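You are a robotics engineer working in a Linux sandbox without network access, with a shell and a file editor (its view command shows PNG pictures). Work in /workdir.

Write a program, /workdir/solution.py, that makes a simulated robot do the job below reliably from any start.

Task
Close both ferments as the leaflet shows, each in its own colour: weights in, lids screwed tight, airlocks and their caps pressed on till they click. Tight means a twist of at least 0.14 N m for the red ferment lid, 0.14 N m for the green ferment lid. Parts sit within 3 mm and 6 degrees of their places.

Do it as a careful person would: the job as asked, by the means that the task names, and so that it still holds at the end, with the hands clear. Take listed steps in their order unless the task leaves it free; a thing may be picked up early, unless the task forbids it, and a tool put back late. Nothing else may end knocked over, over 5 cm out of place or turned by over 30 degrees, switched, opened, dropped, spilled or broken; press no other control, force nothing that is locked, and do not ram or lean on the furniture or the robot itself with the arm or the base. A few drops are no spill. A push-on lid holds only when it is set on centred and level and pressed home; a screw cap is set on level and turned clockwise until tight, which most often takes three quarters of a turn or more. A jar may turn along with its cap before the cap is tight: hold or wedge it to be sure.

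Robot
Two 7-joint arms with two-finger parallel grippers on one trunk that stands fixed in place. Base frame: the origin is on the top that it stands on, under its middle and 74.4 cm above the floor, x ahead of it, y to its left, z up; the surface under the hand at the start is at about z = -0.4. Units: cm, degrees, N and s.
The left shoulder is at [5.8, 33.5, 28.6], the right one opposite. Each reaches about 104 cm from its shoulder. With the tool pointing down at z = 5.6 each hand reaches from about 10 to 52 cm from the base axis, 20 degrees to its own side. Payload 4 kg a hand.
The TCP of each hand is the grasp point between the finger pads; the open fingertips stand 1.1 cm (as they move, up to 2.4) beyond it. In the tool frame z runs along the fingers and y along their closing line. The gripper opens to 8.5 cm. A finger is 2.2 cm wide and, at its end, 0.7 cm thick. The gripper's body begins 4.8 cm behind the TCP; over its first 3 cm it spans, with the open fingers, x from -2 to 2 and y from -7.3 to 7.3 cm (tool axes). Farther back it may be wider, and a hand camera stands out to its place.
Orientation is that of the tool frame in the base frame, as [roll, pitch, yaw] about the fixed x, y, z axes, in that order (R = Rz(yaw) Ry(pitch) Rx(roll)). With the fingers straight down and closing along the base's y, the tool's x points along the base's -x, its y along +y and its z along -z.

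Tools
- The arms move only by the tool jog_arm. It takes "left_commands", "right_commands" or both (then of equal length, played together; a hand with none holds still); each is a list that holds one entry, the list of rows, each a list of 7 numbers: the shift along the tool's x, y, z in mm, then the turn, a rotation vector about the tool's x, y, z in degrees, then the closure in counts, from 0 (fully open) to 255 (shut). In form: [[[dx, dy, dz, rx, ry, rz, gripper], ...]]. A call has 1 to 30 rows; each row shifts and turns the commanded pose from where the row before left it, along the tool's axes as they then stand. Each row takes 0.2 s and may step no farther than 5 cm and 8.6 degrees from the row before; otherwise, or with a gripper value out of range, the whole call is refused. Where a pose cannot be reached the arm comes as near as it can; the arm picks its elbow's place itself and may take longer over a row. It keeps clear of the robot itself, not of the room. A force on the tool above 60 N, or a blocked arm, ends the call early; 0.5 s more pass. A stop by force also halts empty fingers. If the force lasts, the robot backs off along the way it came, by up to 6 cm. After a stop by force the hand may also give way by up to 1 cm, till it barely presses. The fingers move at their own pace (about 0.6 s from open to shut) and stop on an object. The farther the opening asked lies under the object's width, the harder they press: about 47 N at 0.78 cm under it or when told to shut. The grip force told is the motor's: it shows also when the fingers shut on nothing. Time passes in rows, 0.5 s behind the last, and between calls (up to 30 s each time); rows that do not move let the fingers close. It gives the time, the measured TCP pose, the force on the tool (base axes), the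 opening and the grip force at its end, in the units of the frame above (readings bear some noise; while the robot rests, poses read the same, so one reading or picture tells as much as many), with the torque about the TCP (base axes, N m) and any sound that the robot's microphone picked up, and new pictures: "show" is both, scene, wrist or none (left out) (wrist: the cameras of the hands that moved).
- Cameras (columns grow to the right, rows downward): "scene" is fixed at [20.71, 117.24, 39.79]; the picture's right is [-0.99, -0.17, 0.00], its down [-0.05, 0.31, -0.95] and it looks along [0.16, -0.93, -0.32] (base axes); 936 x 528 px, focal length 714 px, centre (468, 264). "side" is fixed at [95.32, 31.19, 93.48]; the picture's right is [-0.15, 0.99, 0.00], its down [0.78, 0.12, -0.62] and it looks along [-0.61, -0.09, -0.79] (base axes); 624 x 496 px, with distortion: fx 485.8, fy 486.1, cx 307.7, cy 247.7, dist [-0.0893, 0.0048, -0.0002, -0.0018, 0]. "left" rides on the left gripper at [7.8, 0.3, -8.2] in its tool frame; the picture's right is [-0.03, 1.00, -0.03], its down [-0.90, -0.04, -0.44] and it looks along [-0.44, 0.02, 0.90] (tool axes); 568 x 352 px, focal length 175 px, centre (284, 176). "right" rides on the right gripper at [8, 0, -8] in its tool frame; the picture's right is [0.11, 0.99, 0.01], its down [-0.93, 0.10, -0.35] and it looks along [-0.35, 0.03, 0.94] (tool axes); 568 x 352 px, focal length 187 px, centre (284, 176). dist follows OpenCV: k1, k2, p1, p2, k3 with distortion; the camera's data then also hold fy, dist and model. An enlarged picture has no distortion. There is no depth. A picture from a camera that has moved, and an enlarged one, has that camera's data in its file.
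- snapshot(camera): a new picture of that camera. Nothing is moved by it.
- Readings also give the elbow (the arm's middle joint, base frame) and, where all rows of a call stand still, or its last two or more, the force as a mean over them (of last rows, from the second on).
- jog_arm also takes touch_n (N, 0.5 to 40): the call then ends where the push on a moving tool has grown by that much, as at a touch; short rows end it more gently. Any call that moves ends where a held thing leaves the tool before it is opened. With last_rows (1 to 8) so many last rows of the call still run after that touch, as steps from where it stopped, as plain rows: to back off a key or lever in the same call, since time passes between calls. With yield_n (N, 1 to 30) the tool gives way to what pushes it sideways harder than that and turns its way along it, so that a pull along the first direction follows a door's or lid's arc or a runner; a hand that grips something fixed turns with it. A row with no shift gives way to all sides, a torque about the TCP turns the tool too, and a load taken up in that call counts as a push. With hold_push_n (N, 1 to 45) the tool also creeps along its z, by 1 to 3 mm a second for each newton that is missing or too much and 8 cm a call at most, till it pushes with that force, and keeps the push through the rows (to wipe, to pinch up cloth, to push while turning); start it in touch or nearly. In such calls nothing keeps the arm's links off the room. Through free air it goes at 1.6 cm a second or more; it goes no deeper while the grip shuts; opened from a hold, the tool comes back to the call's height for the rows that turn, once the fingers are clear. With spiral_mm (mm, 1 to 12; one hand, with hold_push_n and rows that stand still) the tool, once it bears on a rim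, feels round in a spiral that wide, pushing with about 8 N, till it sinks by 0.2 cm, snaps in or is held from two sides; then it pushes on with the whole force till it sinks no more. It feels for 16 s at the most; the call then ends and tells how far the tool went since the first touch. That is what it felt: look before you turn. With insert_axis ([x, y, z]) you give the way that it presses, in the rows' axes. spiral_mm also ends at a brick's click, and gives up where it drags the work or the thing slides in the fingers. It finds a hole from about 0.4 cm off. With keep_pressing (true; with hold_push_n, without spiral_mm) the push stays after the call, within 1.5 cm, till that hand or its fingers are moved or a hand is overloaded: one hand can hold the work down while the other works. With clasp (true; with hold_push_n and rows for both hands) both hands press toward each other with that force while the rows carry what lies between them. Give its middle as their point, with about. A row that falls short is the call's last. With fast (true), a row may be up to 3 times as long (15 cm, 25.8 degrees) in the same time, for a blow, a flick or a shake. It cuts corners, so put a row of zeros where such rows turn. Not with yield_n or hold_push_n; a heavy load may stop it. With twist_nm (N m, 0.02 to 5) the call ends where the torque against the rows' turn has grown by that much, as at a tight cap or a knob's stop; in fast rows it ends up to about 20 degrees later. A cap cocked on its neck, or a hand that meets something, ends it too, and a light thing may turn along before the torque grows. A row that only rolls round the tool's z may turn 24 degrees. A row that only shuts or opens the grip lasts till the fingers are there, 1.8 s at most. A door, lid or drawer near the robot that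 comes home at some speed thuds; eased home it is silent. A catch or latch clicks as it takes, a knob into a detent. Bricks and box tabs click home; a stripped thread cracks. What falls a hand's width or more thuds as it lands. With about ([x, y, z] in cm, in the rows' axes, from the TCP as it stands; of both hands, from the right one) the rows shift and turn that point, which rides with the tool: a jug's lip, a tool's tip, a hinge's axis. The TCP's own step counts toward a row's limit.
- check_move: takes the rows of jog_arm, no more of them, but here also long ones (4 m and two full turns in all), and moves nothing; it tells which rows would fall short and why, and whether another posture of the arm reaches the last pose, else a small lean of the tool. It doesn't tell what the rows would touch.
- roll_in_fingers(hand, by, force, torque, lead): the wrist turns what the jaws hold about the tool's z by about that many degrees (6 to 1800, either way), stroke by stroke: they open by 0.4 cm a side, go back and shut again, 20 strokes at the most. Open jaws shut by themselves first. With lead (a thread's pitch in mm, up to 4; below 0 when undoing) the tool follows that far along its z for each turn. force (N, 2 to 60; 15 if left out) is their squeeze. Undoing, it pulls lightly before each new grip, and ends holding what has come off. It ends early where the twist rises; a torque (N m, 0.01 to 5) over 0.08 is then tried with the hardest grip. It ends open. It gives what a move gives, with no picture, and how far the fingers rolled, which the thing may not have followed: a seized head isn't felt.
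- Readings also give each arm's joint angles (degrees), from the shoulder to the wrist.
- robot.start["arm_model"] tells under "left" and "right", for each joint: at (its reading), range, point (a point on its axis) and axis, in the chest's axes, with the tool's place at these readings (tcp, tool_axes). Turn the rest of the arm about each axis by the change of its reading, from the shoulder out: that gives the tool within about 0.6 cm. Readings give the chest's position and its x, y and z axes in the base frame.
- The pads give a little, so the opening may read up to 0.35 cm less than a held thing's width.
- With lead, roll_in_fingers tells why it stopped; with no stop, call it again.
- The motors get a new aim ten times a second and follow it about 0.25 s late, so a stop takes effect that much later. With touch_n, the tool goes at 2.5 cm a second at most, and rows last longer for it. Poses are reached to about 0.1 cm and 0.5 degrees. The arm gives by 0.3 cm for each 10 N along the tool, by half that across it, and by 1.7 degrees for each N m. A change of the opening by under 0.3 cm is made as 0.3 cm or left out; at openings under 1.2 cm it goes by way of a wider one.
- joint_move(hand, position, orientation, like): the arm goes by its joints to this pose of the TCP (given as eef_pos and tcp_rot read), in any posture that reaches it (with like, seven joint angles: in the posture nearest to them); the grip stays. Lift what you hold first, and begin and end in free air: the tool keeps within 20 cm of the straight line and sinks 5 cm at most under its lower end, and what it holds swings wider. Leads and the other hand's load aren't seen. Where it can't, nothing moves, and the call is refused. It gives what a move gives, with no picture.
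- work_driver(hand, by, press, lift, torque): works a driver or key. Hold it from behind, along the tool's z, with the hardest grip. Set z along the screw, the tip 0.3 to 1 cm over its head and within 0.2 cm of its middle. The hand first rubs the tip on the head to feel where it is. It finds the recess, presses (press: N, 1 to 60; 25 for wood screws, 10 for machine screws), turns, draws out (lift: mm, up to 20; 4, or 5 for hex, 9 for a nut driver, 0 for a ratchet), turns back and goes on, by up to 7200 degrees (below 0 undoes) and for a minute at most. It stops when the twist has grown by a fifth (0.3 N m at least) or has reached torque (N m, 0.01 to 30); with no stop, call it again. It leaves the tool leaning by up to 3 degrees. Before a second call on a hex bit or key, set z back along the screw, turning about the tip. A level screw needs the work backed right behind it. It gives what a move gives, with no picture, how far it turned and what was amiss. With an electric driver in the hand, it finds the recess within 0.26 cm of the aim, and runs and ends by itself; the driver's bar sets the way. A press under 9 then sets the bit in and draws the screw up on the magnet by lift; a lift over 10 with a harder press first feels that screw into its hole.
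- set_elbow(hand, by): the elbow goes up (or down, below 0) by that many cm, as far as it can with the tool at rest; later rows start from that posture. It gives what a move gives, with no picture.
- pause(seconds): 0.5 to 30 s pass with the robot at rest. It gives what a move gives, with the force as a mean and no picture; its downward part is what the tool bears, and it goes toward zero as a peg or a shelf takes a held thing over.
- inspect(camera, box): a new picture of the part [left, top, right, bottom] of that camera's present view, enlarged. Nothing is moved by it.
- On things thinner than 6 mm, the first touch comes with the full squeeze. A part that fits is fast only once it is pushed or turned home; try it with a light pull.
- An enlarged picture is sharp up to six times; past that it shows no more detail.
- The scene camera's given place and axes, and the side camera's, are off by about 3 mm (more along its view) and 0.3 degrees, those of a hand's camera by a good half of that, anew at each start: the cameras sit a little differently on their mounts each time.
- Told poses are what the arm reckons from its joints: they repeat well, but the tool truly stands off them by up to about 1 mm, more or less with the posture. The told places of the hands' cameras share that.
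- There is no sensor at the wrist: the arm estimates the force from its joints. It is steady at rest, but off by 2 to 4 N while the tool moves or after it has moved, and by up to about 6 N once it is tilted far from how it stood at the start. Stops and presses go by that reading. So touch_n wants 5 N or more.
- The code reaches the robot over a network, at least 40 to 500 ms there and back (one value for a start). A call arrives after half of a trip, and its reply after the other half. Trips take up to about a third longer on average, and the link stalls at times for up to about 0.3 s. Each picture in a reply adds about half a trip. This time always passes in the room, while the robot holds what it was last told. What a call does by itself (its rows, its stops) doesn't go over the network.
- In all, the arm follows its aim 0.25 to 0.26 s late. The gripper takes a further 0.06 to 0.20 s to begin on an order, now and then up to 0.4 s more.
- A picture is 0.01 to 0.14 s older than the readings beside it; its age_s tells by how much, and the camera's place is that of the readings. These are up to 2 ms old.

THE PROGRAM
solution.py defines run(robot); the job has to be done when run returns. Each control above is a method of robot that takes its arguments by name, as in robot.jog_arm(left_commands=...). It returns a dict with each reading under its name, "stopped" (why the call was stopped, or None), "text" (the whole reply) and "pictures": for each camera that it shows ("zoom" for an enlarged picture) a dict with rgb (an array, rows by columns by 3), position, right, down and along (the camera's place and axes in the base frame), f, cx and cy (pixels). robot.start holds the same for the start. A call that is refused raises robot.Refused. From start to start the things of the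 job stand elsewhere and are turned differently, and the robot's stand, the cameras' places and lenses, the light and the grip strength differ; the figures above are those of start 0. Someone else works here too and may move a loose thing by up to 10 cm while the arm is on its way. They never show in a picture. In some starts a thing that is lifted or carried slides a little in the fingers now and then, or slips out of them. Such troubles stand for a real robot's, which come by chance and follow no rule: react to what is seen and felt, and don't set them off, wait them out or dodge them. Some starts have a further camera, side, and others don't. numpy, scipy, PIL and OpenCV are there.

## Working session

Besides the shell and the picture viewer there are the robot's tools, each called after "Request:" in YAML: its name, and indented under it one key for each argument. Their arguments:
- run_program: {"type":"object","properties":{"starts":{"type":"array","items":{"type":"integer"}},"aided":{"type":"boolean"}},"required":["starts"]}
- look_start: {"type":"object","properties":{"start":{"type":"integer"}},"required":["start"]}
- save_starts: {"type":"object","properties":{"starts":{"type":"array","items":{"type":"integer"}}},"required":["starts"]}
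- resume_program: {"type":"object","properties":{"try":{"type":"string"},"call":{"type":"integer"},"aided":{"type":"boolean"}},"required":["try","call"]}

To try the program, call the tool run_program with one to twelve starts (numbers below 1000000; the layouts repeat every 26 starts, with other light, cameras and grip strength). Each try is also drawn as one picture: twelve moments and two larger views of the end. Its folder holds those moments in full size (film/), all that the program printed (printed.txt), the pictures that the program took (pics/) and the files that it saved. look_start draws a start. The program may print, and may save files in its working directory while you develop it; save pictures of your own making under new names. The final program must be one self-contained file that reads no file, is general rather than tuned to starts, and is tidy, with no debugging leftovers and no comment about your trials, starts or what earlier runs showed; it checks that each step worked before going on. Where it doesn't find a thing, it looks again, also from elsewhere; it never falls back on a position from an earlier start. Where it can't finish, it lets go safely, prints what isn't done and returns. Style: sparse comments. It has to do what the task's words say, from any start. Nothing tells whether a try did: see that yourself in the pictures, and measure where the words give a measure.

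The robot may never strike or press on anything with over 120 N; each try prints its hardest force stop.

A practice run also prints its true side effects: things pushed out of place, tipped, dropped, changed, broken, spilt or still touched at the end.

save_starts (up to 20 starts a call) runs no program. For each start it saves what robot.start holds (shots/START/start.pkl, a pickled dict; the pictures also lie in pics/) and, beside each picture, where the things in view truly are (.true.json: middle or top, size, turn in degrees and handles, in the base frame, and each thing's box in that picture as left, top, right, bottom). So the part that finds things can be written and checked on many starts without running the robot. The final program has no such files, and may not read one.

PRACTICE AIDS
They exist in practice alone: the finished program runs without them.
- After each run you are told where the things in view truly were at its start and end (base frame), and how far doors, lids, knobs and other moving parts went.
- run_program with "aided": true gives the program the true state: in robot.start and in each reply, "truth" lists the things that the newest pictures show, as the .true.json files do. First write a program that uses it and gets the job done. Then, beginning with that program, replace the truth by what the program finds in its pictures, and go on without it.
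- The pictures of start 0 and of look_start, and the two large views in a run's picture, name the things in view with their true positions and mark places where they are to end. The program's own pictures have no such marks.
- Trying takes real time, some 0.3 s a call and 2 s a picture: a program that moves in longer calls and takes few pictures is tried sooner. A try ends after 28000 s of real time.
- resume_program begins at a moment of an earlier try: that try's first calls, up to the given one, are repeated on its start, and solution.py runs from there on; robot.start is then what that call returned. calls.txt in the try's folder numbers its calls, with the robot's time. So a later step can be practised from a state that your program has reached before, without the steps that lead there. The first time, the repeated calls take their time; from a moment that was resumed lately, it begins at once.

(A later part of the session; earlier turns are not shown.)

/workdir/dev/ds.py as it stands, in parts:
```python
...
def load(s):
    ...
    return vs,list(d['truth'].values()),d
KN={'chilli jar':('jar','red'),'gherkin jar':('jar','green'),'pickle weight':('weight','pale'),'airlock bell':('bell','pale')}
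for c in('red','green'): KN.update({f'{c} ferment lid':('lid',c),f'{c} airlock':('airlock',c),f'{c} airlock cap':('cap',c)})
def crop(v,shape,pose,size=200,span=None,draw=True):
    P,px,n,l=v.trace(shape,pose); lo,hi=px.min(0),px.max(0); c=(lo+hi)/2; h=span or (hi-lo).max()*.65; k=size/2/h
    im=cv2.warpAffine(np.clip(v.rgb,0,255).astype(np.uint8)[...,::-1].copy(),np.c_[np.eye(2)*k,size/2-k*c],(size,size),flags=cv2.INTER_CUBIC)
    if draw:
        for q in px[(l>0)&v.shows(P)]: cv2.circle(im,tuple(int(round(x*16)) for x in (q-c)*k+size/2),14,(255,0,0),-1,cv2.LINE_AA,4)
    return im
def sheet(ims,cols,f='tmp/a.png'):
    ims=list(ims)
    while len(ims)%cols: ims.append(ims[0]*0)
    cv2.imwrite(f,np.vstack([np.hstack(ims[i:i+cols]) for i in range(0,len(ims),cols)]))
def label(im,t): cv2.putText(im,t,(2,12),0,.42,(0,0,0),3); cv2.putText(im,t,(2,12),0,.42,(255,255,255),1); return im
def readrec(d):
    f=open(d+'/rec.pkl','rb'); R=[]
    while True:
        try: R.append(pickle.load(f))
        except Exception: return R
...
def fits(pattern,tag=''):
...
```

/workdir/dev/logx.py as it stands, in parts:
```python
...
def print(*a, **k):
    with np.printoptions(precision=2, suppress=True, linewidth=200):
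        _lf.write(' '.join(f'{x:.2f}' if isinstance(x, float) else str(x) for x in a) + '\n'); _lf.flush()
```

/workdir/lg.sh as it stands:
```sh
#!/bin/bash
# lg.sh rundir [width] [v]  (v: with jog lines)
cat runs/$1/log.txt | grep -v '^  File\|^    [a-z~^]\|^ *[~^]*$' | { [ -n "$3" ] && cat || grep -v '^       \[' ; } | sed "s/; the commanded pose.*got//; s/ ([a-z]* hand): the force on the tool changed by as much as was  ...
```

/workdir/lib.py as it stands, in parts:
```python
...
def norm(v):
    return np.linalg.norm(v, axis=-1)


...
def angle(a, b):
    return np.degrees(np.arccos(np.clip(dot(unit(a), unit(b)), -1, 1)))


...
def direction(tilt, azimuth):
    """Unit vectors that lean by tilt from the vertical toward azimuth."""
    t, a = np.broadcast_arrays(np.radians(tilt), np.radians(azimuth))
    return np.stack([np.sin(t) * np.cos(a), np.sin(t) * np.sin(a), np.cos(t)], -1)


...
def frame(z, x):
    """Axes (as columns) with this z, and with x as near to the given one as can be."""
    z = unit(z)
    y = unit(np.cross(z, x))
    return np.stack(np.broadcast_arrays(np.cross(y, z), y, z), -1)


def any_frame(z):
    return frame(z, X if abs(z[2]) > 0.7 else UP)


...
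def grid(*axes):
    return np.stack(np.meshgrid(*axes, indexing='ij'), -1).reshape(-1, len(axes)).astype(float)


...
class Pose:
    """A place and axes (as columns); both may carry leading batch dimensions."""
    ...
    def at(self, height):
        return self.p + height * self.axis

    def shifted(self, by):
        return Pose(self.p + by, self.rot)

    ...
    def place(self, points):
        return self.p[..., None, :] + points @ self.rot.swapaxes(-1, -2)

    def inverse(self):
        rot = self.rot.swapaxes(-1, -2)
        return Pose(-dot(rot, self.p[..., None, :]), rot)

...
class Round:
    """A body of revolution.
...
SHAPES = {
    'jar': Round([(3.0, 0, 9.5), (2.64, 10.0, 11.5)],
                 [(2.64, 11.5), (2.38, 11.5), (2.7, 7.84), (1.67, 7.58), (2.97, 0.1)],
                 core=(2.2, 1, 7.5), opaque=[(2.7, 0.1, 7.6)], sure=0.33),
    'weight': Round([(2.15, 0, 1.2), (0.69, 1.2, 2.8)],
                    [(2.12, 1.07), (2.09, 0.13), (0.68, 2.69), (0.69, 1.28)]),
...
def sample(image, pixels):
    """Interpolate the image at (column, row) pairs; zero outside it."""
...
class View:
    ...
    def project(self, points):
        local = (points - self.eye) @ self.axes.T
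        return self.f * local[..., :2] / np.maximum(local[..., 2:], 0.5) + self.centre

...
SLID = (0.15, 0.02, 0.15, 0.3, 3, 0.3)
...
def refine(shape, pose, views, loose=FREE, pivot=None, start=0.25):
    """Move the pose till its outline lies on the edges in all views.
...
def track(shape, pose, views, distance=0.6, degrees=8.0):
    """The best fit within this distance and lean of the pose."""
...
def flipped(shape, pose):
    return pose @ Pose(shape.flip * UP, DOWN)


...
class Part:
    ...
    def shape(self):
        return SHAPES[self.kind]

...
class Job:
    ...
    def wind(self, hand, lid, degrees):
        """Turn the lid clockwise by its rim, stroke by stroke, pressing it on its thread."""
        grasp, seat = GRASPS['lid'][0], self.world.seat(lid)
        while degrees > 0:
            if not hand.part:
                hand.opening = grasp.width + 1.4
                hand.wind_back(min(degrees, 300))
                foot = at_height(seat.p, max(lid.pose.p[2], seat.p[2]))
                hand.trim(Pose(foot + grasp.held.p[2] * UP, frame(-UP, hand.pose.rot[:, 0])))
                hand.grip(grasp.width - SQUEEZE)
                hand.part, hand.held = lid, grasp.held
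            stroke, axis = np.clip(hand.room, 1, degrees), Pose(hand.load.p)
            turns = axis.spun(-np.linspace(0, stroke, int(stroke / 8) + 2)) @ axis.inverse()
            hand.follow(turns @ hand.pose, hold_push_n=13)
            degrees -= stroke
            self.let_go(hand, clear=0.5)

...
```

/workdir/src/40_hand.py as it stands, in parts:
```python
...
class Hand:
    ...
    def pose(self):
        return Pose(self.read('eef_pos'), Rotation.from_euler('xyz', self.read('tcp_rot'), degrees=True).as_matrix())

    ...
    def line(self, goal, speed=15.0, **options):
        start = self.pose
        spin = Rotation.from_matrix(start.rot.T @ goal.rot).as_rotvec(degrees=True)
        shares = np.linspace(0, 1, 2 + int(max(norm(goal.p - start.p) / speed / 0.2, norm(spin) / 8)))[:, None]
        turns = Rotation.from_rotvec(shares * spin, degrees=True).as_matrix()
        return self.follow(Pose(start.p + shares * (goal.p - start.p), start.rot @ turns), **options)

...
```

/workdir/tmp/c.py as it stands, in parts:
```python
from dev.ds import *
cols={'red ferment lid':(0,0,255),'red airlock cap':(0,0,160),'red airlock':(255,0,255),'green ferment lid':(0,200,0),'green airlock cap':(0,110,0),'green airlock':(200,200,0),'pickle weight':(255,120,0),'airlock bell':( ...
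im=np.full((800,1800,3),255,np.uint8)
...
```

View /workdir/tmp/a.png

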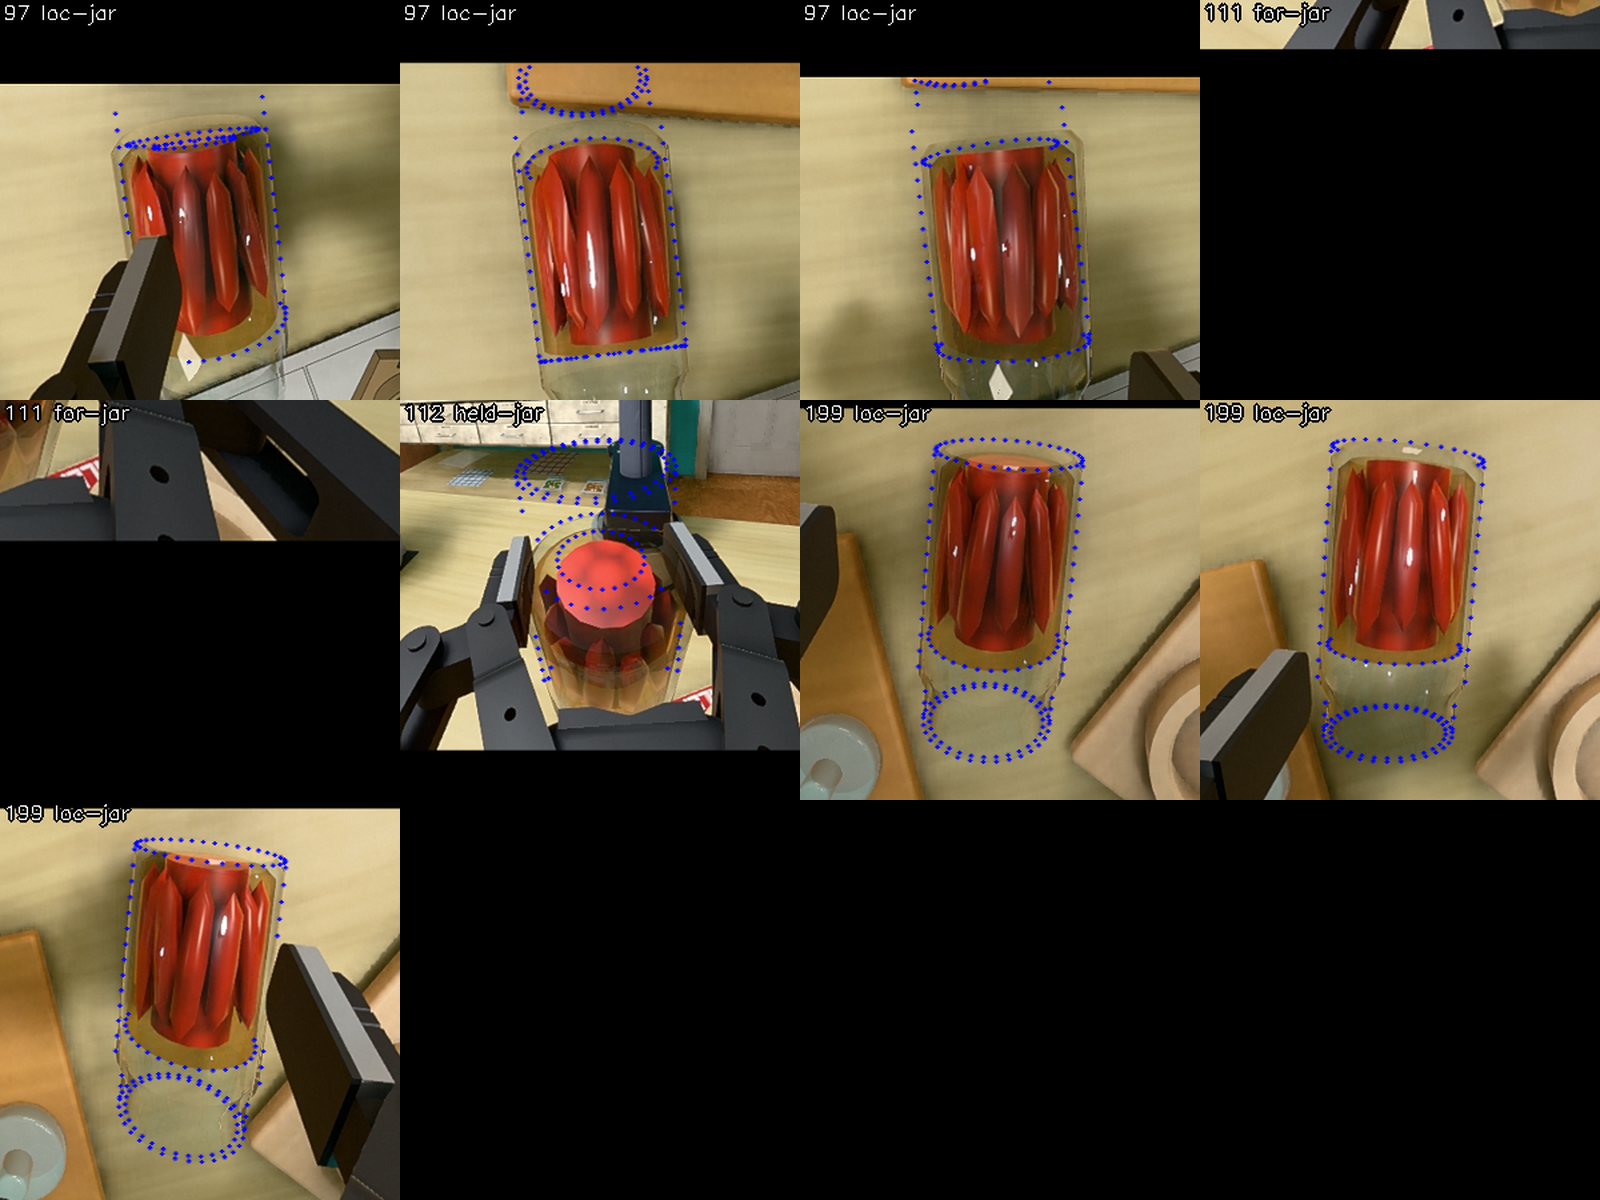

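```bash
cd /workdir; cat > tmp/t.py <<'EOF'
import sys; sys.path.insert(0,'dev')
from ds import *
import gzip
st=pickle.load(gzip.open('runs/017_start17/state_85.pkl')); p=st['world']['parts']['red','jar']['pose']; P=Pose(p['p'],p['rot'])
print(P.at(5.75),P.axis)
r=next(fits('017_start17','loc-jar')); S=SHAPES['jar']; vs=r['views']
f=track(S,P,vs,.7,10); print(f.match,f.pose.at(5.75),f.pose.axis)
g=refine(S,P,vs); print(g.match,g.pose.at(5.75),g.pose.axis)
sheet([crop(v,S,q,420) for q in (P,f.pose,g.pose) for v in vs],3)
R=readrec('runs/017_start17')
for i,(n,k,x) in enumerate(R):
    T=x.get('truth',[])
    if 80<i<100: print(i,n,[(t['centre'],t['yaw'],t['tilt']) for t in T if t['name']=='chilli jar'])
last=None
for i,(n,k,x) in enumerate(R):
    T=x.get('truth',[])
    c=[(t['name'],t['centre'],t['yaw']) for t in T if t['name'] in('chilli jar','pickle weight') and abs(t['centre'][1]-6.8)<2]
    if i>305 and len(c)==2 and c!=last: print(i,n,x.get('clock'),c); last=c
EOF
./py tmp/t.py
```

```text
[43.18 20.65  2.71] [ 0.99 -0.14  0.07]
0.3504168689810704 [43.29 20.73  2.48] [ 0.98 -0.14  0.16]
0.40780196701844246 [43.28 20.74  2.37] [ 0.98 -0.15  0.1 ]
81 snapshot [([43.1, 20.7, 2.8], 83.0, 90)]
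82 jog_arm [([43.1, 20.7, 2.8], 83.0, 90)]
83 snapshot [([43.1, 20.7, 2.8], 83.0, 90)]
84 jog_arm [([43.1, 20.7, 2.8], 83.0, 90)]
85 snapshot [([43.1, 20.7, 2.8], 83.0, 90)]
86 jog_arm [([43.1, 20.7, 2.8], 83.0, 90)]
87 joint_move [([43.1, 20.7, 2.8], 83.0, 90)]
88 jog_arm [([43.1, 20.7, 2.8], 83.0, 90)]
89 jog_arm [([43.1, 20.7, 2.8], 83.0, 90)]
90 jog_arm [([43.1, 20.7, 2.8], 83.0, 90)]
91 joint_move [([43.1, 20.7, 2.8], 83.0, 90)]
92 jog_arm [([43.1, 20.7, 2.8], 83.0, 90)]
93 inspect [([43.1, 20.7, 2.8], 83.0, 90)]
94 jog_arm [([43.1, 20.7, 2.8], 83.0, 90)]
95 inspect [([43.1, 20.7, 2.8], 83.0, 90)]
96 jog_arm [([43.1, 20.7, 2.8], 83.0, 90)]
97 inspect [([43.1, 20.7, 2.8], 83.0, 90)]
98 jog_arm [([43.1, 20.7, 2.8], 83.0, 90)]
99 jog_arm [([43.1, 20.7, 2.8], 83.0, 90)]
307 jog_arm 465.8 [('chilli jar', [19.3, 6.9, 7.1], -80.0), ('pickle weight', [19.4, 6.9, 16.5], -87.0)]
309 jog_arm 467.1 [('chilli jar', [19.3, 6.9, 7.1], -80.0), ('pickle weight', [19.3, 6.8, 14.7], -87.0)]
310 jog_arm 468.0 [('chilli jar', [19.3, 6.9, 7.1], -80.0), ('pickle weight', [19.3, 6.9, 14.7], -87.0)]
311 jog_arm 468.9 [('chilli jar', [19.3, 6.9, 7.1], -80.0), ('pickle weight', [19.4, 6.8, 14.8], -87.0)]
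312 jog_arm 473.7 [('chilli jar', [19.3, 6.9, 7.1], -80.0), ('pickle weight', [19.4, 6.8, 10.6], -87.0)]
315 jog_arm 476.6 [('chilli jar', [19.3, 6.9, 7.1], -80.0), ('pickle weight', [19.2, 6.8, 10.6], -87.0)]
316 jog_arm 477.4 [('chilli jar', [19.3, 6.9, 7.1], -80.0), ('pickle weight', [19.3, 6.8, 10.6], -87.0)]
317 jog_arm 478.9 [('chilli jar', [19.3, 6.8, 7.1], -80.0), ('pickle weight', [19.4, 6.8, 10.6], -87.0)]
800 jog_arm 1115.8 [('chilli jar', [19.2, 6.8, 7.1], -80.0), ('pickle weight', [19.0, 6.6, 10.6], -87.0)]
802 jog_arm 1122.3 [('chilli jar', [19.3, 6.7, 7.1], -83.0), ('pickle weight', [19.1, 6.5, 10.6], -90.0)]
803 jog_arm 1123.8 [('chilli jar', [19.3, 6.8, 7.1], -83.0), ('pickle weight', [19.1, 6.6, 10.6], -90.0)]
810 jog_arm 1139.8 [('chilli jar', [19.3, 6.7, 7.1], -84.0), ('pickle weight', [19.1, 6.6, 10.5], -91.0)]
811 jog_arm 1141.5 [('chilli jar', [19.3, 6.7, 7.1], -84.0), ('pickle weight', [19.1, 6.6, 10.6], -91.0)]
817 jog_arm 1148.6 [('chilli jar', [19.2, 6.8, 7.1], -85.0), ('pickle weight', [19.0, 6.7, 10.6], -92.0)]
818 jog_arm 1151.3 [('chilli jar', [19.4, 6.8, 7.1], -93.0), ('pickle weight', [19.2, 6.7, 10.5], -100.0)]
819 jog_arm 1152.8 [('chilli jar', [19.4, 6.8, 7.1], -93.0), ('pickle weight', [19.2, 6.7, 10.6], -100.0)]
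824 jog_arm 1158.5 [('chilli jar', [19.3, 6.8, 7.1], -93.0), ('pickle weight', [19.1, 6.7, 10.6], -100.0)]
825 jog_arm 1159.5 [('chilli jar', [19.4, 6.8, 7.1], -96.0), ('pickle weight', [19.2, 6.7, 10.5], -103.0)]
826 jog_arm 1161.2 [('chilli jar', [19.4, 6.8, 7.1], -96.0), ('pickle weight', [19.2, 6.7, 10.6], -103.0)]
```

View /workdir/tmp/a.png

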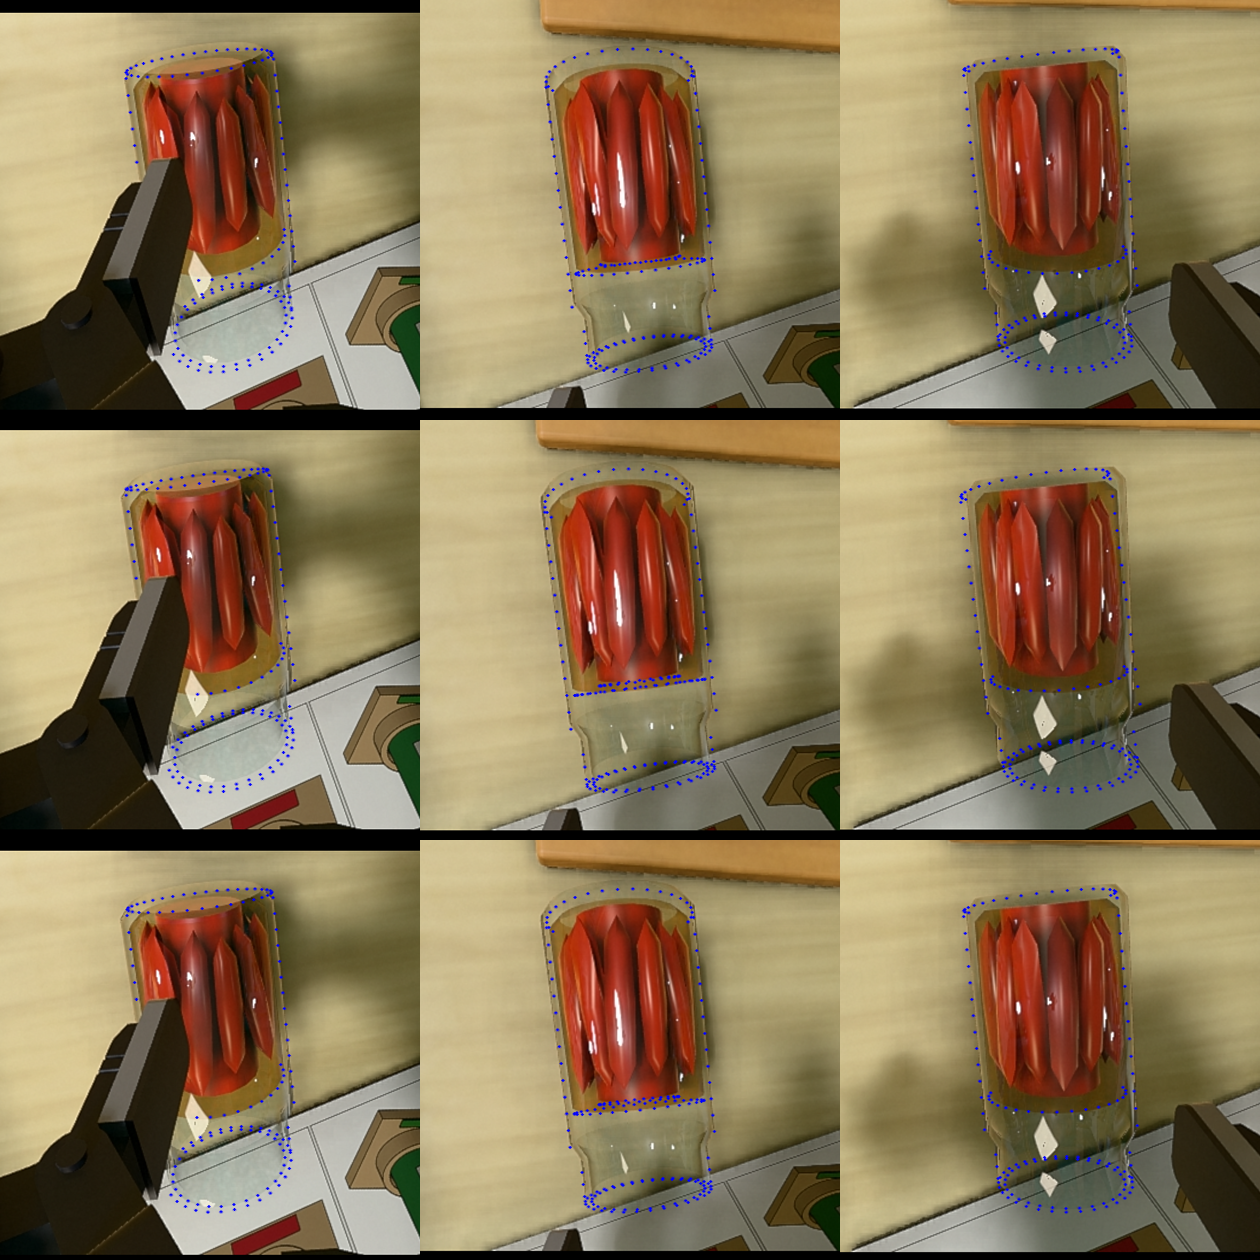

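```bash
cd /workdir; cat > dev/wt.py <<'EOF'
import sys; sys.path.insert(0,'dev')
from ds import *
import glob
for d in sum((sorted(glob.glob('runs/'+a)) for a in sys.argv[1:]),[]):
    if not os.path.exists(d+'/rec.pkl'): continue
    R=readrec(d)
    for jar,inner in(('chilli jar','pickle weight'),('gherkin jar','pickle weight'),('red airlock','airlock bell'),('green airlock','airlock bell')):
        last=None; out=[]
        for i,(n,k,x) in enumerate(R):
            T=x.get('truth',[]); j=[t for t in T if t['name']==jar]
            if not j: continue
            w=[t for t in T if t['name']==inner and norm(np.subtract(t['centre'],j[0]['centre'])-[0,0,3.5 if 'jar' in jar else .9])<.7]
            if not w: continue
            o=np.subtract(w[0]['centre'],j[0]['centre'])[:2]
            if last is None or norm(o-last)>.15: out.append(f'{i}:{o}'+('T' if 'touch_n' in k else 'P' if 'hold_push_n' in k else '')); last=o
        if out: print(d[5:],jar,' '.join(out),'end',o,w and w[0]['tilt'])
EOF
./py dev/wt.py '01[1-7]*'; ./lg.sh 017_start17 250 v | grep -v '^>' | tail -18
```

```text
011_start0 chilli jar 177:[0.1 0. ]T end [0.1 0. ] 0
011_start10 chilli jar 178:[0.1 0.1]T 181:[ 0.2 -0.1] end [ 0.2 -0.1] 0
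013_start10 chilli jar 186:[0.1 0. ]T 249:[0.3 0. ]P end [0.2 0. ] 0
013_start10 gherkin jar 214:[0. 0.]T end [ 0.  -0.1] 0
013_start10 red airlock 385:[-0.1  0.2] end [0.  0.2] 0
013_start10 green airlock 411:[0. 0.] end [ 0.  -0.1] 0
013_start13 chilli jar 162:[0. 0.]T 249:[ 0.2 -0.1]P 252:[0. 0.] end [0.1 0. ] 0
013_start13 gherkin jar 188:[-0.1 -0.1]T 280:[0.2 0. ]T 289:[ 0.1 -0.2]P 292:[0.2 0. ] 354:[0. 0.] end [0. 0.] 0
013_start13 red airlock 386:[0.1 0. ] end [0.1 0.1] 0
013_start13 green airlock 412:[-0.1  0.1] end [-0.1  0.1] 0
014_start10 chilli jar 0:[ 0.1 -0.1] end [ 0.1 -0.1] 0
014_start10 gherkin jar 0:[0. 0.] end [0. 0.] 0
015_start10 chilli jar 0:[ 0.1 -0.1] 35:[0.3 0. ] 65:[ 0.1 -0.1] end [ 0.2 -0.1] 0
015_start10 gherkin jar 0:[0. 0.] end [0. 0.] 0
016_start10 chilli jar 0:[ 0.1 -0.1] 26:[-0.2 -0.1]T 40:[-0.1  0.1] end [-0.2  0.2] 0
016_start10 gherkin jar 0:[0. 0.] end [0. 0.] 0
017_start0 chilli jar 198:[0.1 0. ]T 199:[-0.1  0.1] 200:[0.1 0. ] 201:[-0.1  0.1] end [-0.1  0.1] 0
017_start0 gherkin jar 255:[ 0.  -0.1]T 258:[0.  0.1] end [0.1 0. ] 0
017_start16 chilli jar 194:[-0.1 -0.1]T end [-0.1 -0.1] 0
017_start16 gherkin jar 228:[0.  0.1]T end [0. 0.] 0
017_start17 chilli jar 312:[ 0.1 -0.1]T 315:[-0.1 -0.1] 317:[0.1 0. ] 800:[-0.2 -0.2]T end [-0.2 -0.1] 0
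 carrier [794 1108s] m 0.60 0.58 moved [-0.19 -0.2 -0. ] at [19.23 6.7 6.98] tilt 0.0 err [-0.07 -0.1 -0.12] true tilt 0
 load [796 1110s] m 0.87 0.87 0.87 moved [-0.01 0.01 0.02] 0.18 at [19.2 6.65 16.2 ] tilt 0.2 err [-0. -0.15 0. ] true tilt 1
 [800 1116s] l 13 t8 [19.3 6.64 14.34] F [0. 2.7 1.1] Mz -0.03 w 6.09 48.50 j7 -7 ["stopped in row 10 TOUCH"] short 0.68
 [801 1117s] l 5 t8 [19.27 6.62 14.33] F [-0.3 2.7 1.2] Mz 0.02 w 6.09 48.40 j7 -7 ["stopped in row 4 TOUCH"] short 0.67
 [802 1122s] l 22 {'hold_push_n': 13} [19.16 6.74 14.15] F [-1.3 5.4 12.4] Mz -0.07 w 6.09 48.50 j7 136 short 0.49
 [803 1124s] l 1 [19.14 6.76 14.14] F [ 0.1 2. -0.1] Mz -0.13 w 7.48 0.00 j7 136 
 [809 1134s] l 1 [19.22 6.67 14.12] F [0.2 1.9 2.1] Mz -0.02 w 6.09 48.10 j7 -38 
 [810 1140s] l 26 {'hold_push_n': 13} [19.43 6.69 13.84] F [ 2.6 3.3 11.8] Mz -0.02 w 6.09 48.70 j7 117 short 0.24
 [811 1142s] l 1 [19.44 6.71 13.84] F [-0.6 1.5 -0.7] Mz -0.04 w 7.52 0.00 j7 117 
 [817 1149s] l 1 [19.19 6.72 13.9 ] F [ 1.2 0.1 -0.4] Mz 0.04 w 6.09 47.80 j7 88 
 [818 1151s] l 10 {'hold_push_n': 13} [19.32 6.71 13.77] F [-0.7 3. 13. ] Mz 0.04 w 6.09 47.90 j7 149 short 0.17
 [819 1153s] l 1 [19.32 6.74 13.77] F [ 0. 1.2 -0.8] Mz -0.06 w 7.56 0.10 j7 149 
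 [824 1158s] l 1 [19.27 6.75 13.86] F [0.6 3.7 1.6] Mz -0.13 w 6.09 48.10 j7 149 
 [825 1160s] l 2 {'hold_push_n': 13} [19.32 6.77 13.85] F [ 0.2 4.3 11.8] Mz -0.07 w 6.09 47.40 j7 159 short 0.25
 [826 1161s] l 1 [19.32 6.79 13.86] F [-0.8 0.6 -1.8] Mz -0.26 w 7.56 0.10 j7 159 
 wound 448.00
CRASH Traceback (most recent call last):
[832 1170s] END 1771.16
```

```bash
cd /workdir; cat > tmp/t.py <<'EOF'
import sys; sys.path.insert(0,'dev')
from ds import *
S=SHAPES['jar']; ims=[]
for r in fits('017_start17','loc-jar'):
    t=r['truth']['chilli jar' if 'red' in r['part'] else 'gherkin jar'][0]
    if t['tilt']<80: continue
    ax=direction(90,t['yaw']-90); print(r['n'],t['centre'],t['yaw'],r['pose'].axis,ax)
    if r['n']!=97: P=r['pose']
    else: P=Pose(np.array(t['centre'])+[.07,0,0]-5.75*ax,any_frame(ax))
    for v in r['views']:
        F=Pose(P.p,frame(P.axis,v.eye-P.p)); k=42
        g=grid([0],np.arange(-3.6,3.6,1/k),np.arange(12.5,-1,-1/k)); n=len(np.arange(-3.6,3.6,1/k))
        im=sample(v.rgb,v.project(F.place(g))).reshape(n,-1,3).transpose(1,0,2)[...,::-1]
        im=np.ascontiguousarray(np.uint8(np.clip((im-20)*1.3,0,255)))
        e=F.inverse().place(v.eye[None])[0]
        for h in range(0,12): cv2.line(im,(0,int((12.5-h)*k)),(10,int((12.5-h)*k)),(255,0,0))
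        for y in range(-3,4): cv2.line(im,(int((3.6+y)*k),im.shape[0]-10),(int((3.6+y)*k),im.shape[0]),(255,0,0))
        ims.append(label(im,f"{r['n']} eye {e[0]:.1f} {e[2]:.1f}"))
sheet(ims,5)
EOF
./py tmp/t.py; cat tmp/cal.py
```

```text
97 [43.1, 20.7, 2.8] 83.0 [-0.98  0.15 -0.16] [ 0.99 -0.12  0.  ]
199 [30.3, 13.2, 2.9] -121.0 [-0.86  0.51  0.01] [-0.86  0.52  0.  ]
261 [37.9, -42.8, 2.9] 58.0 [ 0.84 -0.54 -0.  ] [ 0.85 -0.53  0.  ]
from dev.ds import *
M={'weight':([(2.15, 0, 1.2), (0.69, 1.2, 2.8)],[(2.12, 1.07), (2.09, 0.08), (0.67, 2.68), (0.69, 1.26)]),
'lid':([(3.05, 0, 1.6), (0.9, 1.6, 2.0)],[(3.03, 1.6), (3.05, 0), (0.9, 2.0), (0.9, 1.6)]),
'bell':([(1.05, 0, 3.8)], [(1.02, 3.78), (1.05, 0.0),(1.05,3.55)]),
'cap':([(1.91, 0, 1.3)], [(1.86, 1.27), (1.91, 0),(1.91,1.0)]),
'airlock':([(0.45, 0, 2.9), (1.6, 2.9, 8.5)],[(1.6, 8.5), (1.43, 8.5), (1.6, 2.9), (1.63, 4.96), (1.63, 5.56), (0.7, 1.35), (0.3, 0)])}
D=[r for r in fits('013_*') if r['shape'] in M]
for k,(body,rings) in M.items():
    rings=np.array(rings); Rs=[r for r in D if r['shape']==k]
    for it in range(6):
        S=Round(body,rings); idx=np.concatenate([[i]*int(12+8*r) for i,(r,h) in enumerate(rings)]); A=np.tile(np.eye(2)*3.,(len(rings),1,1)); b=np.zeros((len(rings),2)); sm=np.zeros((len(rings),2)); out=[]
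        for r in Rs:
            held=r['tag'].startswith('held')
            f=refine(S,r['prior'],r['views'],(.05,.02,.05,.1,.1,.1),r['tool'],.12) if held else refine(S,r['pose'],r['views'],LEVEL,start=.1)
            if held:
                g=refine(S,r['prior'],r['views'],IN_FINGERS,r['tool'],.12); T=r['tool'].inverse()
                out.append([*((T@g.pose).p-(T@r['prior']).p),Rotation.from_matrix((T@g.pose).rot@(T@r['prior']).rot.T).as_rotvec(degrees=True)[1],g.match])
            for v in r['views']:
                P,px,n,l=v.trace(S,f.pose); l=l*v.shows(P); P,px,n,l=(x[:len(idx)] for x in(P,px,n,l)); sc=np.median(v.scale(P))
                off,sure=nearest_edges(v,px,n,max(.05*sc,1)); rad=unit(P-f.pose.p-np.outer((P-f.pose.p)@f.pose.axis,f.pose.axis))
                J=np.stack([dot(v.project(P+.01*d)-px,n)*100 for d in(rad,f.pose.axis)],1)/sc
                np.add.at(A,idx,J[:,:,None]*J[:,None]*(l*sure)[:,None,None]); np.add.at(b,idx,J*(l*sure*off/sc)[:,None]); np.add.at(sm,idx,np.c_[l*sure,l])
        if it in(0,5): print(k,it,rings.round(3).tolist(),'seen',sm[:,0]/(sm[:,1]+1e-9),'held',np.mean(out,0),'sd',np.std(out,0))
        rings=rings+np.linalg.solve(A,b[...,None])[...,0]
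```

View /workdir/tmp/a.png

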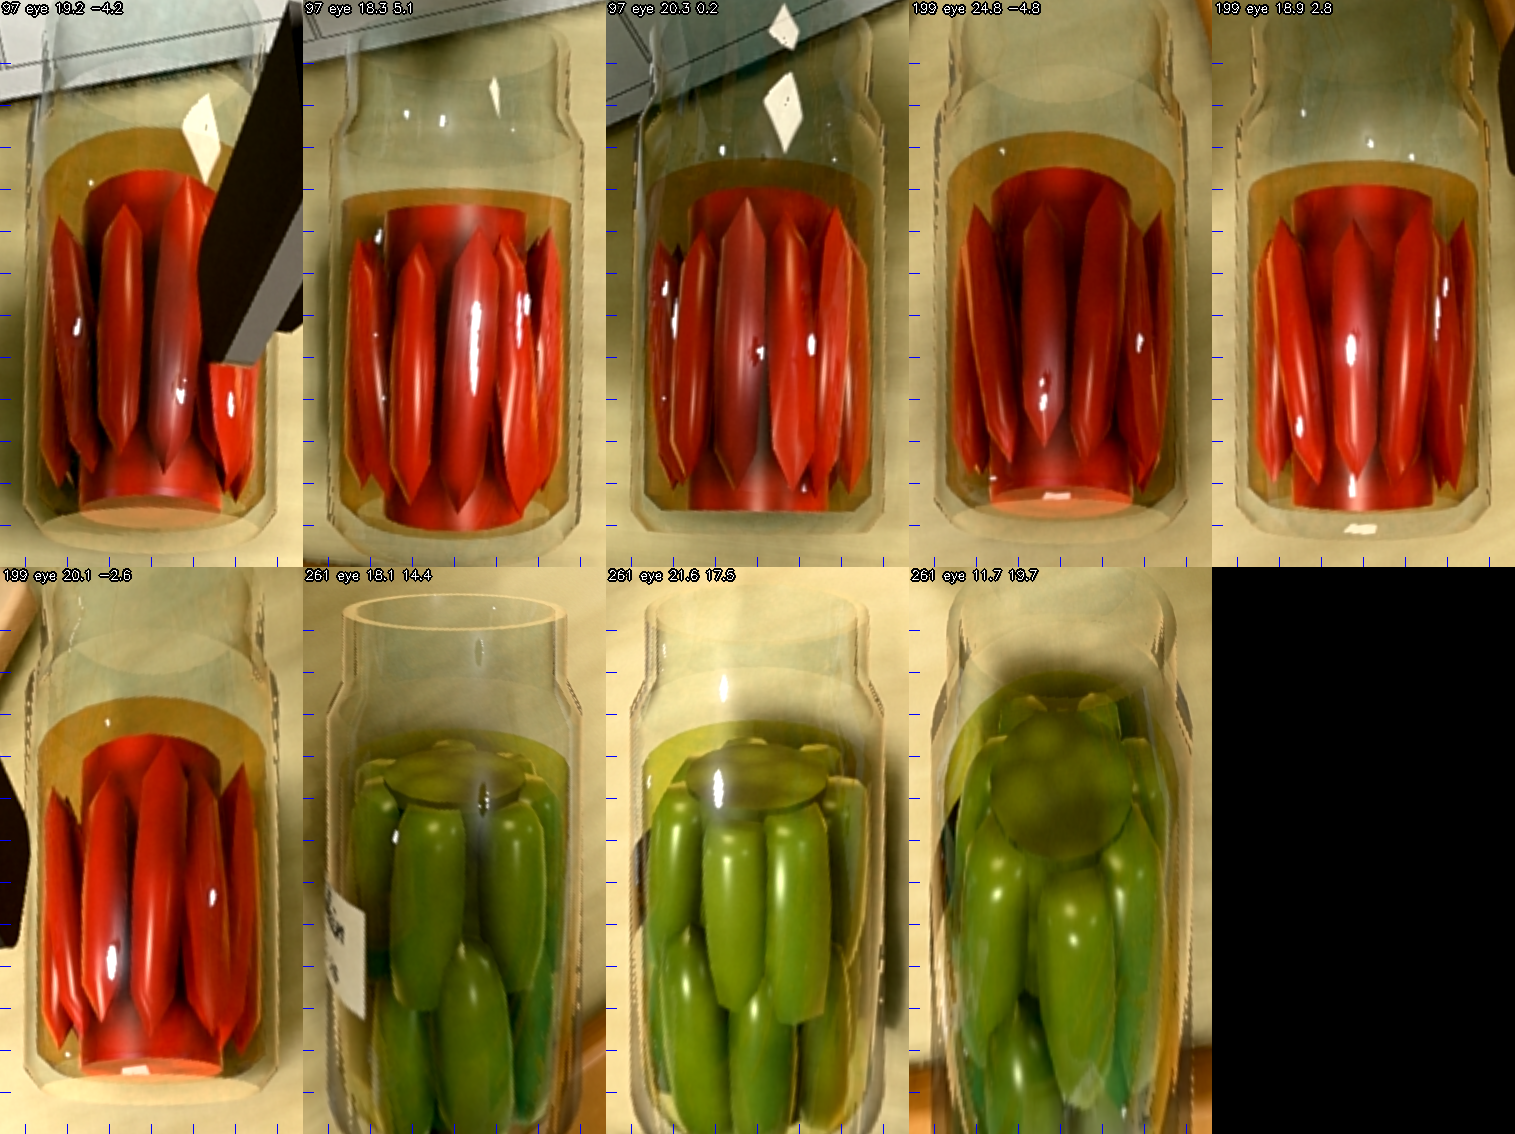

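```bash
cd /workdir; cat > tmp/t.py <<'EOF'
import sys; sys.path.insert(0,'dev')
from ds import *
K=dict(core=(2.2,1,7.5),sure=.33)
top=[(2.64, 11.5), (2.38, 11.5), (2.7, 7.84), (1.67, 7.58)]
V={'old':SHAPES['jar'],
'a':Round([(3.0,.5,9.5),(2.64,10,11.5),(2.7,0,7.8)],top+[(1.67,.35),(2.33,.35),(3.0,.55)],opaque=[(2.6,1,6.7),(1.67,.35,7.6)],**K),
'b':Round([(3.0,.5,9.5),(2.64,10,11.5),(2.7,0,7.8)],top+[(1.67,.35),(2.33,.35)],opaque=[(2.6,1,6.7),(1.67,.35,7.6)],**K),
'c':Round([(3.0,.5,9.5),(2.64,10,11.5),(2.7,0,7.8)],top+[(1.67,.35),(2.33,.35),(3.0,.55),(2.7,.75)],opaque=[(2.6,1,6.7),(1.67,.35,7.6)],**K)}
rng=np.random.default_rng(0)
for r in fits('*'):
    if r['tag'] not in('loc-jar','held-jar'): continue
    t=r['truth']['chilli jar' if 'red' in r['part'] else 'gherkin jar'][0]
    if t['tilt']>100: continue
    ax=r['pose'].axis if r['n']!=97 else direction(90,t['yaw']-90)
    P=Pose(np.array(t['centre'])-5.75*ax,any_frame(ax)); s=f"{r['run']} {r['n']} {r['tag'][:3]} {t['tilt']}"
    d=rng.normal(0,.2,3)
    for k,S in V.items():
        if r['tag']=='held-jar':
            f=refine(S,r['prior'],r['views'],SLID,r['tool'],.12); s+=f" | {f.match:.2f}      {f.pose.at(5.75)-t['centre']}"; continue
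        a,b=(track(S,w,r['views'],.7,10) for w in(P.shifted(d),flipped(S,P.shifted(d))))
        f=refine(S,a.pose,r['views'],start=.1)
        s+=f" | {a.match:.2f} {b.match:.2f} {f.pose.at(5.75)-t['centre']} {angle(f.pose.axis,ax):.1f}"
    print(s)
EOF
./py tmp/t.py; cat tmp/t5.py
```

```text
013_start10 96 loc 0 | 0.69 0.40 [ 0.09  0.06 -0.01] 0.1 | 0.70 0.35 [0.1  0.06 0.01] 0.2 | 0.70 0.33 [0.1  0.05 0.  ] 0.3 | 0.68 0.37 [0.09 0.06 0.01] 0.1
013_start10 111 hel 0 | 0.49      [ 0.03 -0.   -0.07] | 0.52      [ 0.09 -0.02 -0.02] | 0.51      [ 0.11 -0.02 -0.01] | 0.52      [ 0.08 -0.01 -0.02]
013_start10 124 loc 0 | 0.68 0.41 [ 0.03 -0.08 -0.04] 0.1 | 0.70 0.33 [ 0.05 -0.08 -0.02] 0.2 | 0.69 0.38 [ 0.05 -0.08 -0.02] 0.3 | 0.68 0.36 [ 0.04 -0.08 -0.03] 0.2
013_start10 138 hel 1 | 0.52      [-0.03 -0.01 -0.02] | 0.55      [-0.01 -0.04 -0.  ] | 0.53      [-0.   -0.04 -0.  ] | 0.53      [-0.01 -0.03 -0.01]
013_start13 92 loc 0 | 0.43 0.39 [ 0.21  0.08 -0.06] 0.2 | 0.41 0.31 [ 0.23  0.08 -0.04] 0.3 | 0.68 0.29 [ 0.23  0.08 -0.04] 0.4 | 0.39 0.32 [ 0.15 -0.02  0.09] 3.4
013_start13 106 hel 0 | 0.53      [ 0.08 -0.   -0.05] | 0.52      [ 0.09  0.   -0.05] | 0.53      [ 0.09  0.   -0.05] | 0.50      [ 0.09 -0.   -0.05]
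013_start13 119 loc 0 | 0.62 0.40 [ 0.02 -0.09 -0.08] 0.3 | 0.57 0.32 [ 0.03 -0.1  -0.06] 0.4 | 0.61 0.32 [ 0.03 -0.1  -0.06] 0.4 | 0.56 0.33 [ 0.03 -0.1  -0.06] 0.3
013_start13 135 hel 0 | 0.48      [ 0.11 -0.07 -0.04] | 0.51      [ 0.12 -0.06 -0.04] | 0.53      [ 0.12 -0.06 -0.03] | 0.47      [ 0.11 -0.07 -0.04]
017_start0 94 loc 0 | 0.72 0.42 [ 0.04  0.01 -0.07] 0.3 | 0.73 0.38 [ 0.05  0.01 -0.06] 0.2 | 0.74 0.34 [ 0.05  0.   -0.05] 0.2 | 0.71 0.35 [ 0.05  0.01 -0.06] 0.2
017_start0 107 hel 0 | 0.55      [ 0.07 -0.04 -0.  ] | 0.60      [ 0.1  -0.06  0.02] | 0.59      [ 0.11 -0.07  0.02] | 0.57      [ 0.1  -0.05  0.01]
017_start0 128 loc 0 | 0.60 0.39 [-0.05  0.06 -0.14] 0.3 | 0.62 0.30 [-0.02  0.06 -0.11] 0.2 | 0.62 0.31 [-0.02  0.06 -0.11] 0.2 | 0.60 0.32 [-0.03  0.05 -0.12] 0.2
017_start0 142 hel 0 | 0.41      [-0.02 -0.04 -0.14] | 0.50      [ 0.04 -0.   -0.14] | 0.48      [ 0.05  0.   -0.14] | 0.47      [ 0.03 -0.01 -0.14]
017_start16 89 loc 0 | 0.63 0.39 [ 0.12  0.03 -0.07] 0.1 | 0.64 0.35 [ 0.14  0.03 -0.05] 0.1 | 0.63 0.30 [ 0.14  0.03 -0.05] 0.2 | 0.63 0.34 [ 0.13  0.03 -0.06] 0.1
017_start16 103 hel 0 | 0.43      [ 0.04  0.06 -0.09] | 0.45      [ 0.04  0.07 -0.09] | 0.48      [ 0.04  0.08 -0.09] | 0.45      [ 0.02  0.06 -0.1 ]
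017_start16 121 loc 0 | 0.62 0.40 [ 0.03 -0.06 -0.09] 0.1 | 0.62 0.33 [ 0.04 -0.07 -0.06] 0.1 | 0.62 0.30 [ 0.04 -0.08 -0.07] 0.2 | 0.59 0.35 [ 0.04 -0.07 -0.07] 0.0
017_start16 137 hel 1 | 0.43      [ 0.08  0.07 -0.11] | 0.50      [ 0.08  0.08 -0.1 ] | 0.49      [ 0.09  0.1  -0.09] | 0.46      [ 0.08  0.08 -0.1 ]
017_start17 97 loc 90 | 0.35 0.37 [ 0.17  0.06 -0.51] 10.4 | 0.40 0.40 [ 0.16 -0.05 -0.25] 8.8 | 0.51 0.42 [ 0.02  0.02 -0.28] 0.7 | 0.37 0.40 [ 0.14  0.08 -0.41] 10.0
017_start17 199 loc 90 | 0.52 0.51 [ 0.15 -0.07  0.06] 0.0 | 0.50 0.43 [-0.03 -0.01 -0.25] 1.2 | 0.53 0.48 [-0.02 -0.01 -0.24] 1.2 | 0.43 0.40 [ 0.02 -0.02 -0.16] 0.9
017_start17 215 hel 1 | 0.49      [-0.05  0.03 -0.01] | 0.44      [-0.02  0.03 -0.02] | 0.48      [-0.01  0.03 -0.03] | 0.43      [-0.    0.03 -0.04]
017_start17 235 loc 0 | 0.64 0.33 [ 0.   -0.01 -0.07] 0.3 | 0.65 0.33 [ 0.02 -0.02 -0.04] 0.2 | 0.64 0.30 [ 0.02 -0.02 -0.04] 0.2 | 0.63 0.29 [ 0.02 -0.02 -0.04] 0.2
017_start17 261 loc 90 | 0.53 0.32 [ 0.03 -0.02 -0.1 ] 0.0 | 0.55 0.30 [ 0.03 -0.02 -0.09] 0.1 | 0.55 0.31 [ 0.03 -0.02 -0.1 ] 0.0 | 0.54 0.30 [ 0.03 -0.02 -0.1 ] 0.0
017_start17 278 hel 0 | 0.58      [-0.01  0.01  0.12] | 0.57      [-0.01  0.01  0.12] | 0.59      [0.01 0.   0.12] | 0.55      [-0.01  0.01  0.12]
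from dev.ds import *
cv2.setNumThreads(1)
for s in map(int,sys.argv[1:]):
    vs,T,d=(load2 if s in NEW else load)(s); t0=time.time(); w=World([np.array([5.8,y,28.6]) for y in(33.5,-33.5)]); w.read_furniture(vs); t1=time.time(); w.read_parts(vs); o=[]
    for p in w.parts.values():
        if p.pose is None: o.append(f'{p} NONE'); continue
        t=min([t for t in T if KN.get(t['name'])==(p.kind,p.colour)],key=lambda t:norm(p.middle-t['centre'])); e=norm(p.middle-t['centre']); ti=angle(p.pose.axis,UP)
        if e>.45 or abs(ti-t['tilt'])>4: o.append(f"{p} e{e:.2f} {ti:.0f}/{t['tilt']};")
    t=[t for t in T if t['name']=='ferment stand'][0]
    if s in NEW: w.read_clutter(np.vstack([surface_points(x,w.table) for x in d]))
    pickle.dump(w,open(f'data/world{s}.pkl','wb'))
    print(s,f'{t1-t0:.0f}s {time.time()-t1:.0f}s',len(w.boards),w.ring('red').p[1]>w.ring('green').p[1],w.stand.p-at_height(t['centre'],t['foot_top_z'][0]),*o,flush=True)
```

```bash
cd /workdir; grep -c SWING runs/01[3-7]*/log.txt; grep -h 'SWING\|REFUSED' runs/01[3-7]*/log.txt | cut -c1-250 | head -20;  grep -h 'out of reach' runs/017*/log.txt | cut -c1-330 | head -20; grep -h 'heard\|left the' runs/017*/log.txt | cut -c1-330 | head -20; ./lg.sh 017_start17 260 v | sed -n 4,22p
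```

```text
runs/013_start10/log.txt:0
runs/013_start13/log.txt:0
runs/014_start10/log.txt:0
runs/015_start10/log.txt:0
runs/016_start10/log.txt:0
runs/017_start0/log.txt:0
runs/017_start16/log.txt:0
runs/017_start17/log.txt:0
       [303 419s] r 34 {'hold_push_n': 13} [24.24 -6.34 13.54] F [-0.6 -0.4 11.7] Mz -0.02 w 6.04 46.10 j7 -176 ["right hand out of reach, approached as far as the arm can: row 1 (row 1: the arm would meet the robot's body; short by 0.0 cm and 8.0 degrees)"] short 0.36
       [305 422s] r 2  [24.24 -6.34 13.54] F [0.2 0.2 1.6] Mz -0.03 w 7.39 0.20 j7 -176 ["right hand out of reach, approached as far as the arm can: row 1 (row 1: the arm would meet the robot's body; short by 0.7 cm and 0.0 degrees)"]
       [306 422s] r 1  [24.24 -6.34 13.54] F [0.2 0.3 1.6] Mz -0.03 w 7.39 0.10 j7 -176 ["right hand out of reach, approached as far as the arm can: row 1 (row 1: the arm would meet the robot's body; short by 1.5 cm and 0.0 degrees)"]
       [307 423s] r 4  [24.24 -6.34 13.54] F [0.2 0.3 1.6] Mz -0.03 w 7.39 0.10 j7 -176 ["right hand out of reach, approached as far as the arm can: row 1 (row 1: the arm would meet the robot's body; short by 0.0 cm and 3.0 degrees)"]
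       [308 424s] r 4  [24.24 -6.34 13.54] F [0.2 0.2 1.6] Mz -0.03 w 7.39 0.00 j7 -176 ["right hand out of reach, approached as far as the arm can: row 1 (row 1: the arm would meet the robot's body; short by 0.0 cm and 3.0 degrees)"]
       [309 425s] r 4  [24.24 -6.34 13.54] F [0.3 0.2 1.6] Mz -0.04 w 7.39 0.00 j7 -176 ["right hand out of reach, approached as far as the arm can: row 1 (row 1: the arm would meet the robot's body; short by 0.0 cm and 3.0 degrees)"]
       [161 215s] r 9  [30.78 -7.62 20.51] F [-1.7 -0.7  0.2] Mz -0.03 w 0.56 0.00 j7 -19 ['heard: thud', 'stopped in row 8 (right hand): the held thing left the tool; the commanded pose is now the measured one']
       [257 348s] l 10  [22.38 21.77 13.23] F [ 0.4 -0.1  0.2] Mz -0.15 w 4.95 0.00 j7 5 ['stopped in row 7 (left hand): the held thing left the tool; the commanded pose is now the measured one']
       [244 372s] r 16  [ 29.2  -38.39  20.  ] F [-0.9 -1.9  0.8] Mz -0.14 w 5.17 0.00 j7 0 ['heard: thud', 'stopped in row 5 (right hand): the held thing left the tool; the commanded pose is now the measured one']
calib right [ 0.1 0.01 -0.13] m 0.87
[85 92s] survey table 0.07 stand [21.44 1.74 0.07] 2
[85 92s] 171r == red jar
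 confirm [97 147s] True m 0.35 0.39 0.41 0.39 at [39.97 21.26 1.72] tilt 98.9 err [-3.13 0.56 -1.08] true tilt 90 
 pick [98 151s] left cost 8.41 lean 90.00 tooltilt 8.92 open 8.20 [ 2. 22. -25. 132. 31. 22. 136.]
 [103 156s] l 9 t8 [38.81 21.45 2.09] F [ 0.9 1.9 -0.2] Mz 0.00 w 8.23 0.00 j7 123 
 [104 158s] l 1 [38.78 21.45 2.12] F [ 1.5 2.2 -0.3] Mz -0.04 w 5.84 47.70 j7 123 
 taken m 0.25
 carrier [111 175s] EXC m 0.00 0.00 moved [0. 0. 0.] 
Setback: the place for the red jar is not where it was.
 load [112 175s] EXC m 0.20 0.20 0.21 moved [0. 0. 0.] 0.00 at [19.2 -1.62 14.18] tilt 0.2 err [-0.1 -0.12 3.18] true tilt 167
 [117 188s] l 8 t6 [34.4 10.76 4.01] F [ 0.4 0.8 -3.7] Mz -0.02 w 5.84 47.90 j7 -28 ["stopped in row 6 TOUCH"] short 2.05
 [118 189s] l 5 t6 [34.37 10.76 4. ] F [-1.5 1.8 -1.9] Mz -0.02 w 5.84 48.20 j7 -28 ["stopped in row 3 TOUCH"] short 2.05
 [119 190s] l 1 [34.35 10.76 4. ] F [-0.3 1.7 -1.8] Mz 0.02 w 8.27 0.10 j7 -29 
 [121 194s] l 1 [34.34 10.77 11.35] F [-0.5 0.8 -2.9] Mz 0.07 w 8.53 0.00 j7 -23 
[193 268s] survey table 0.03 stand [21.46 1.74 0.03] 2
[193 268s] 453r == red jar
 confirm [199 304s] True m 0.52 0.46 0.53 0.55 at [30.45 13.13 2.96] tilt 89.2 err [ 0.15 -0.07 0.06] true tilt 90 
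 pick [200 306s] right cost 2.84 lean 72.00 tooltilt 17.25 open 8.20 [ 76. 43. 1. 83. 19. 60. -116.]
```

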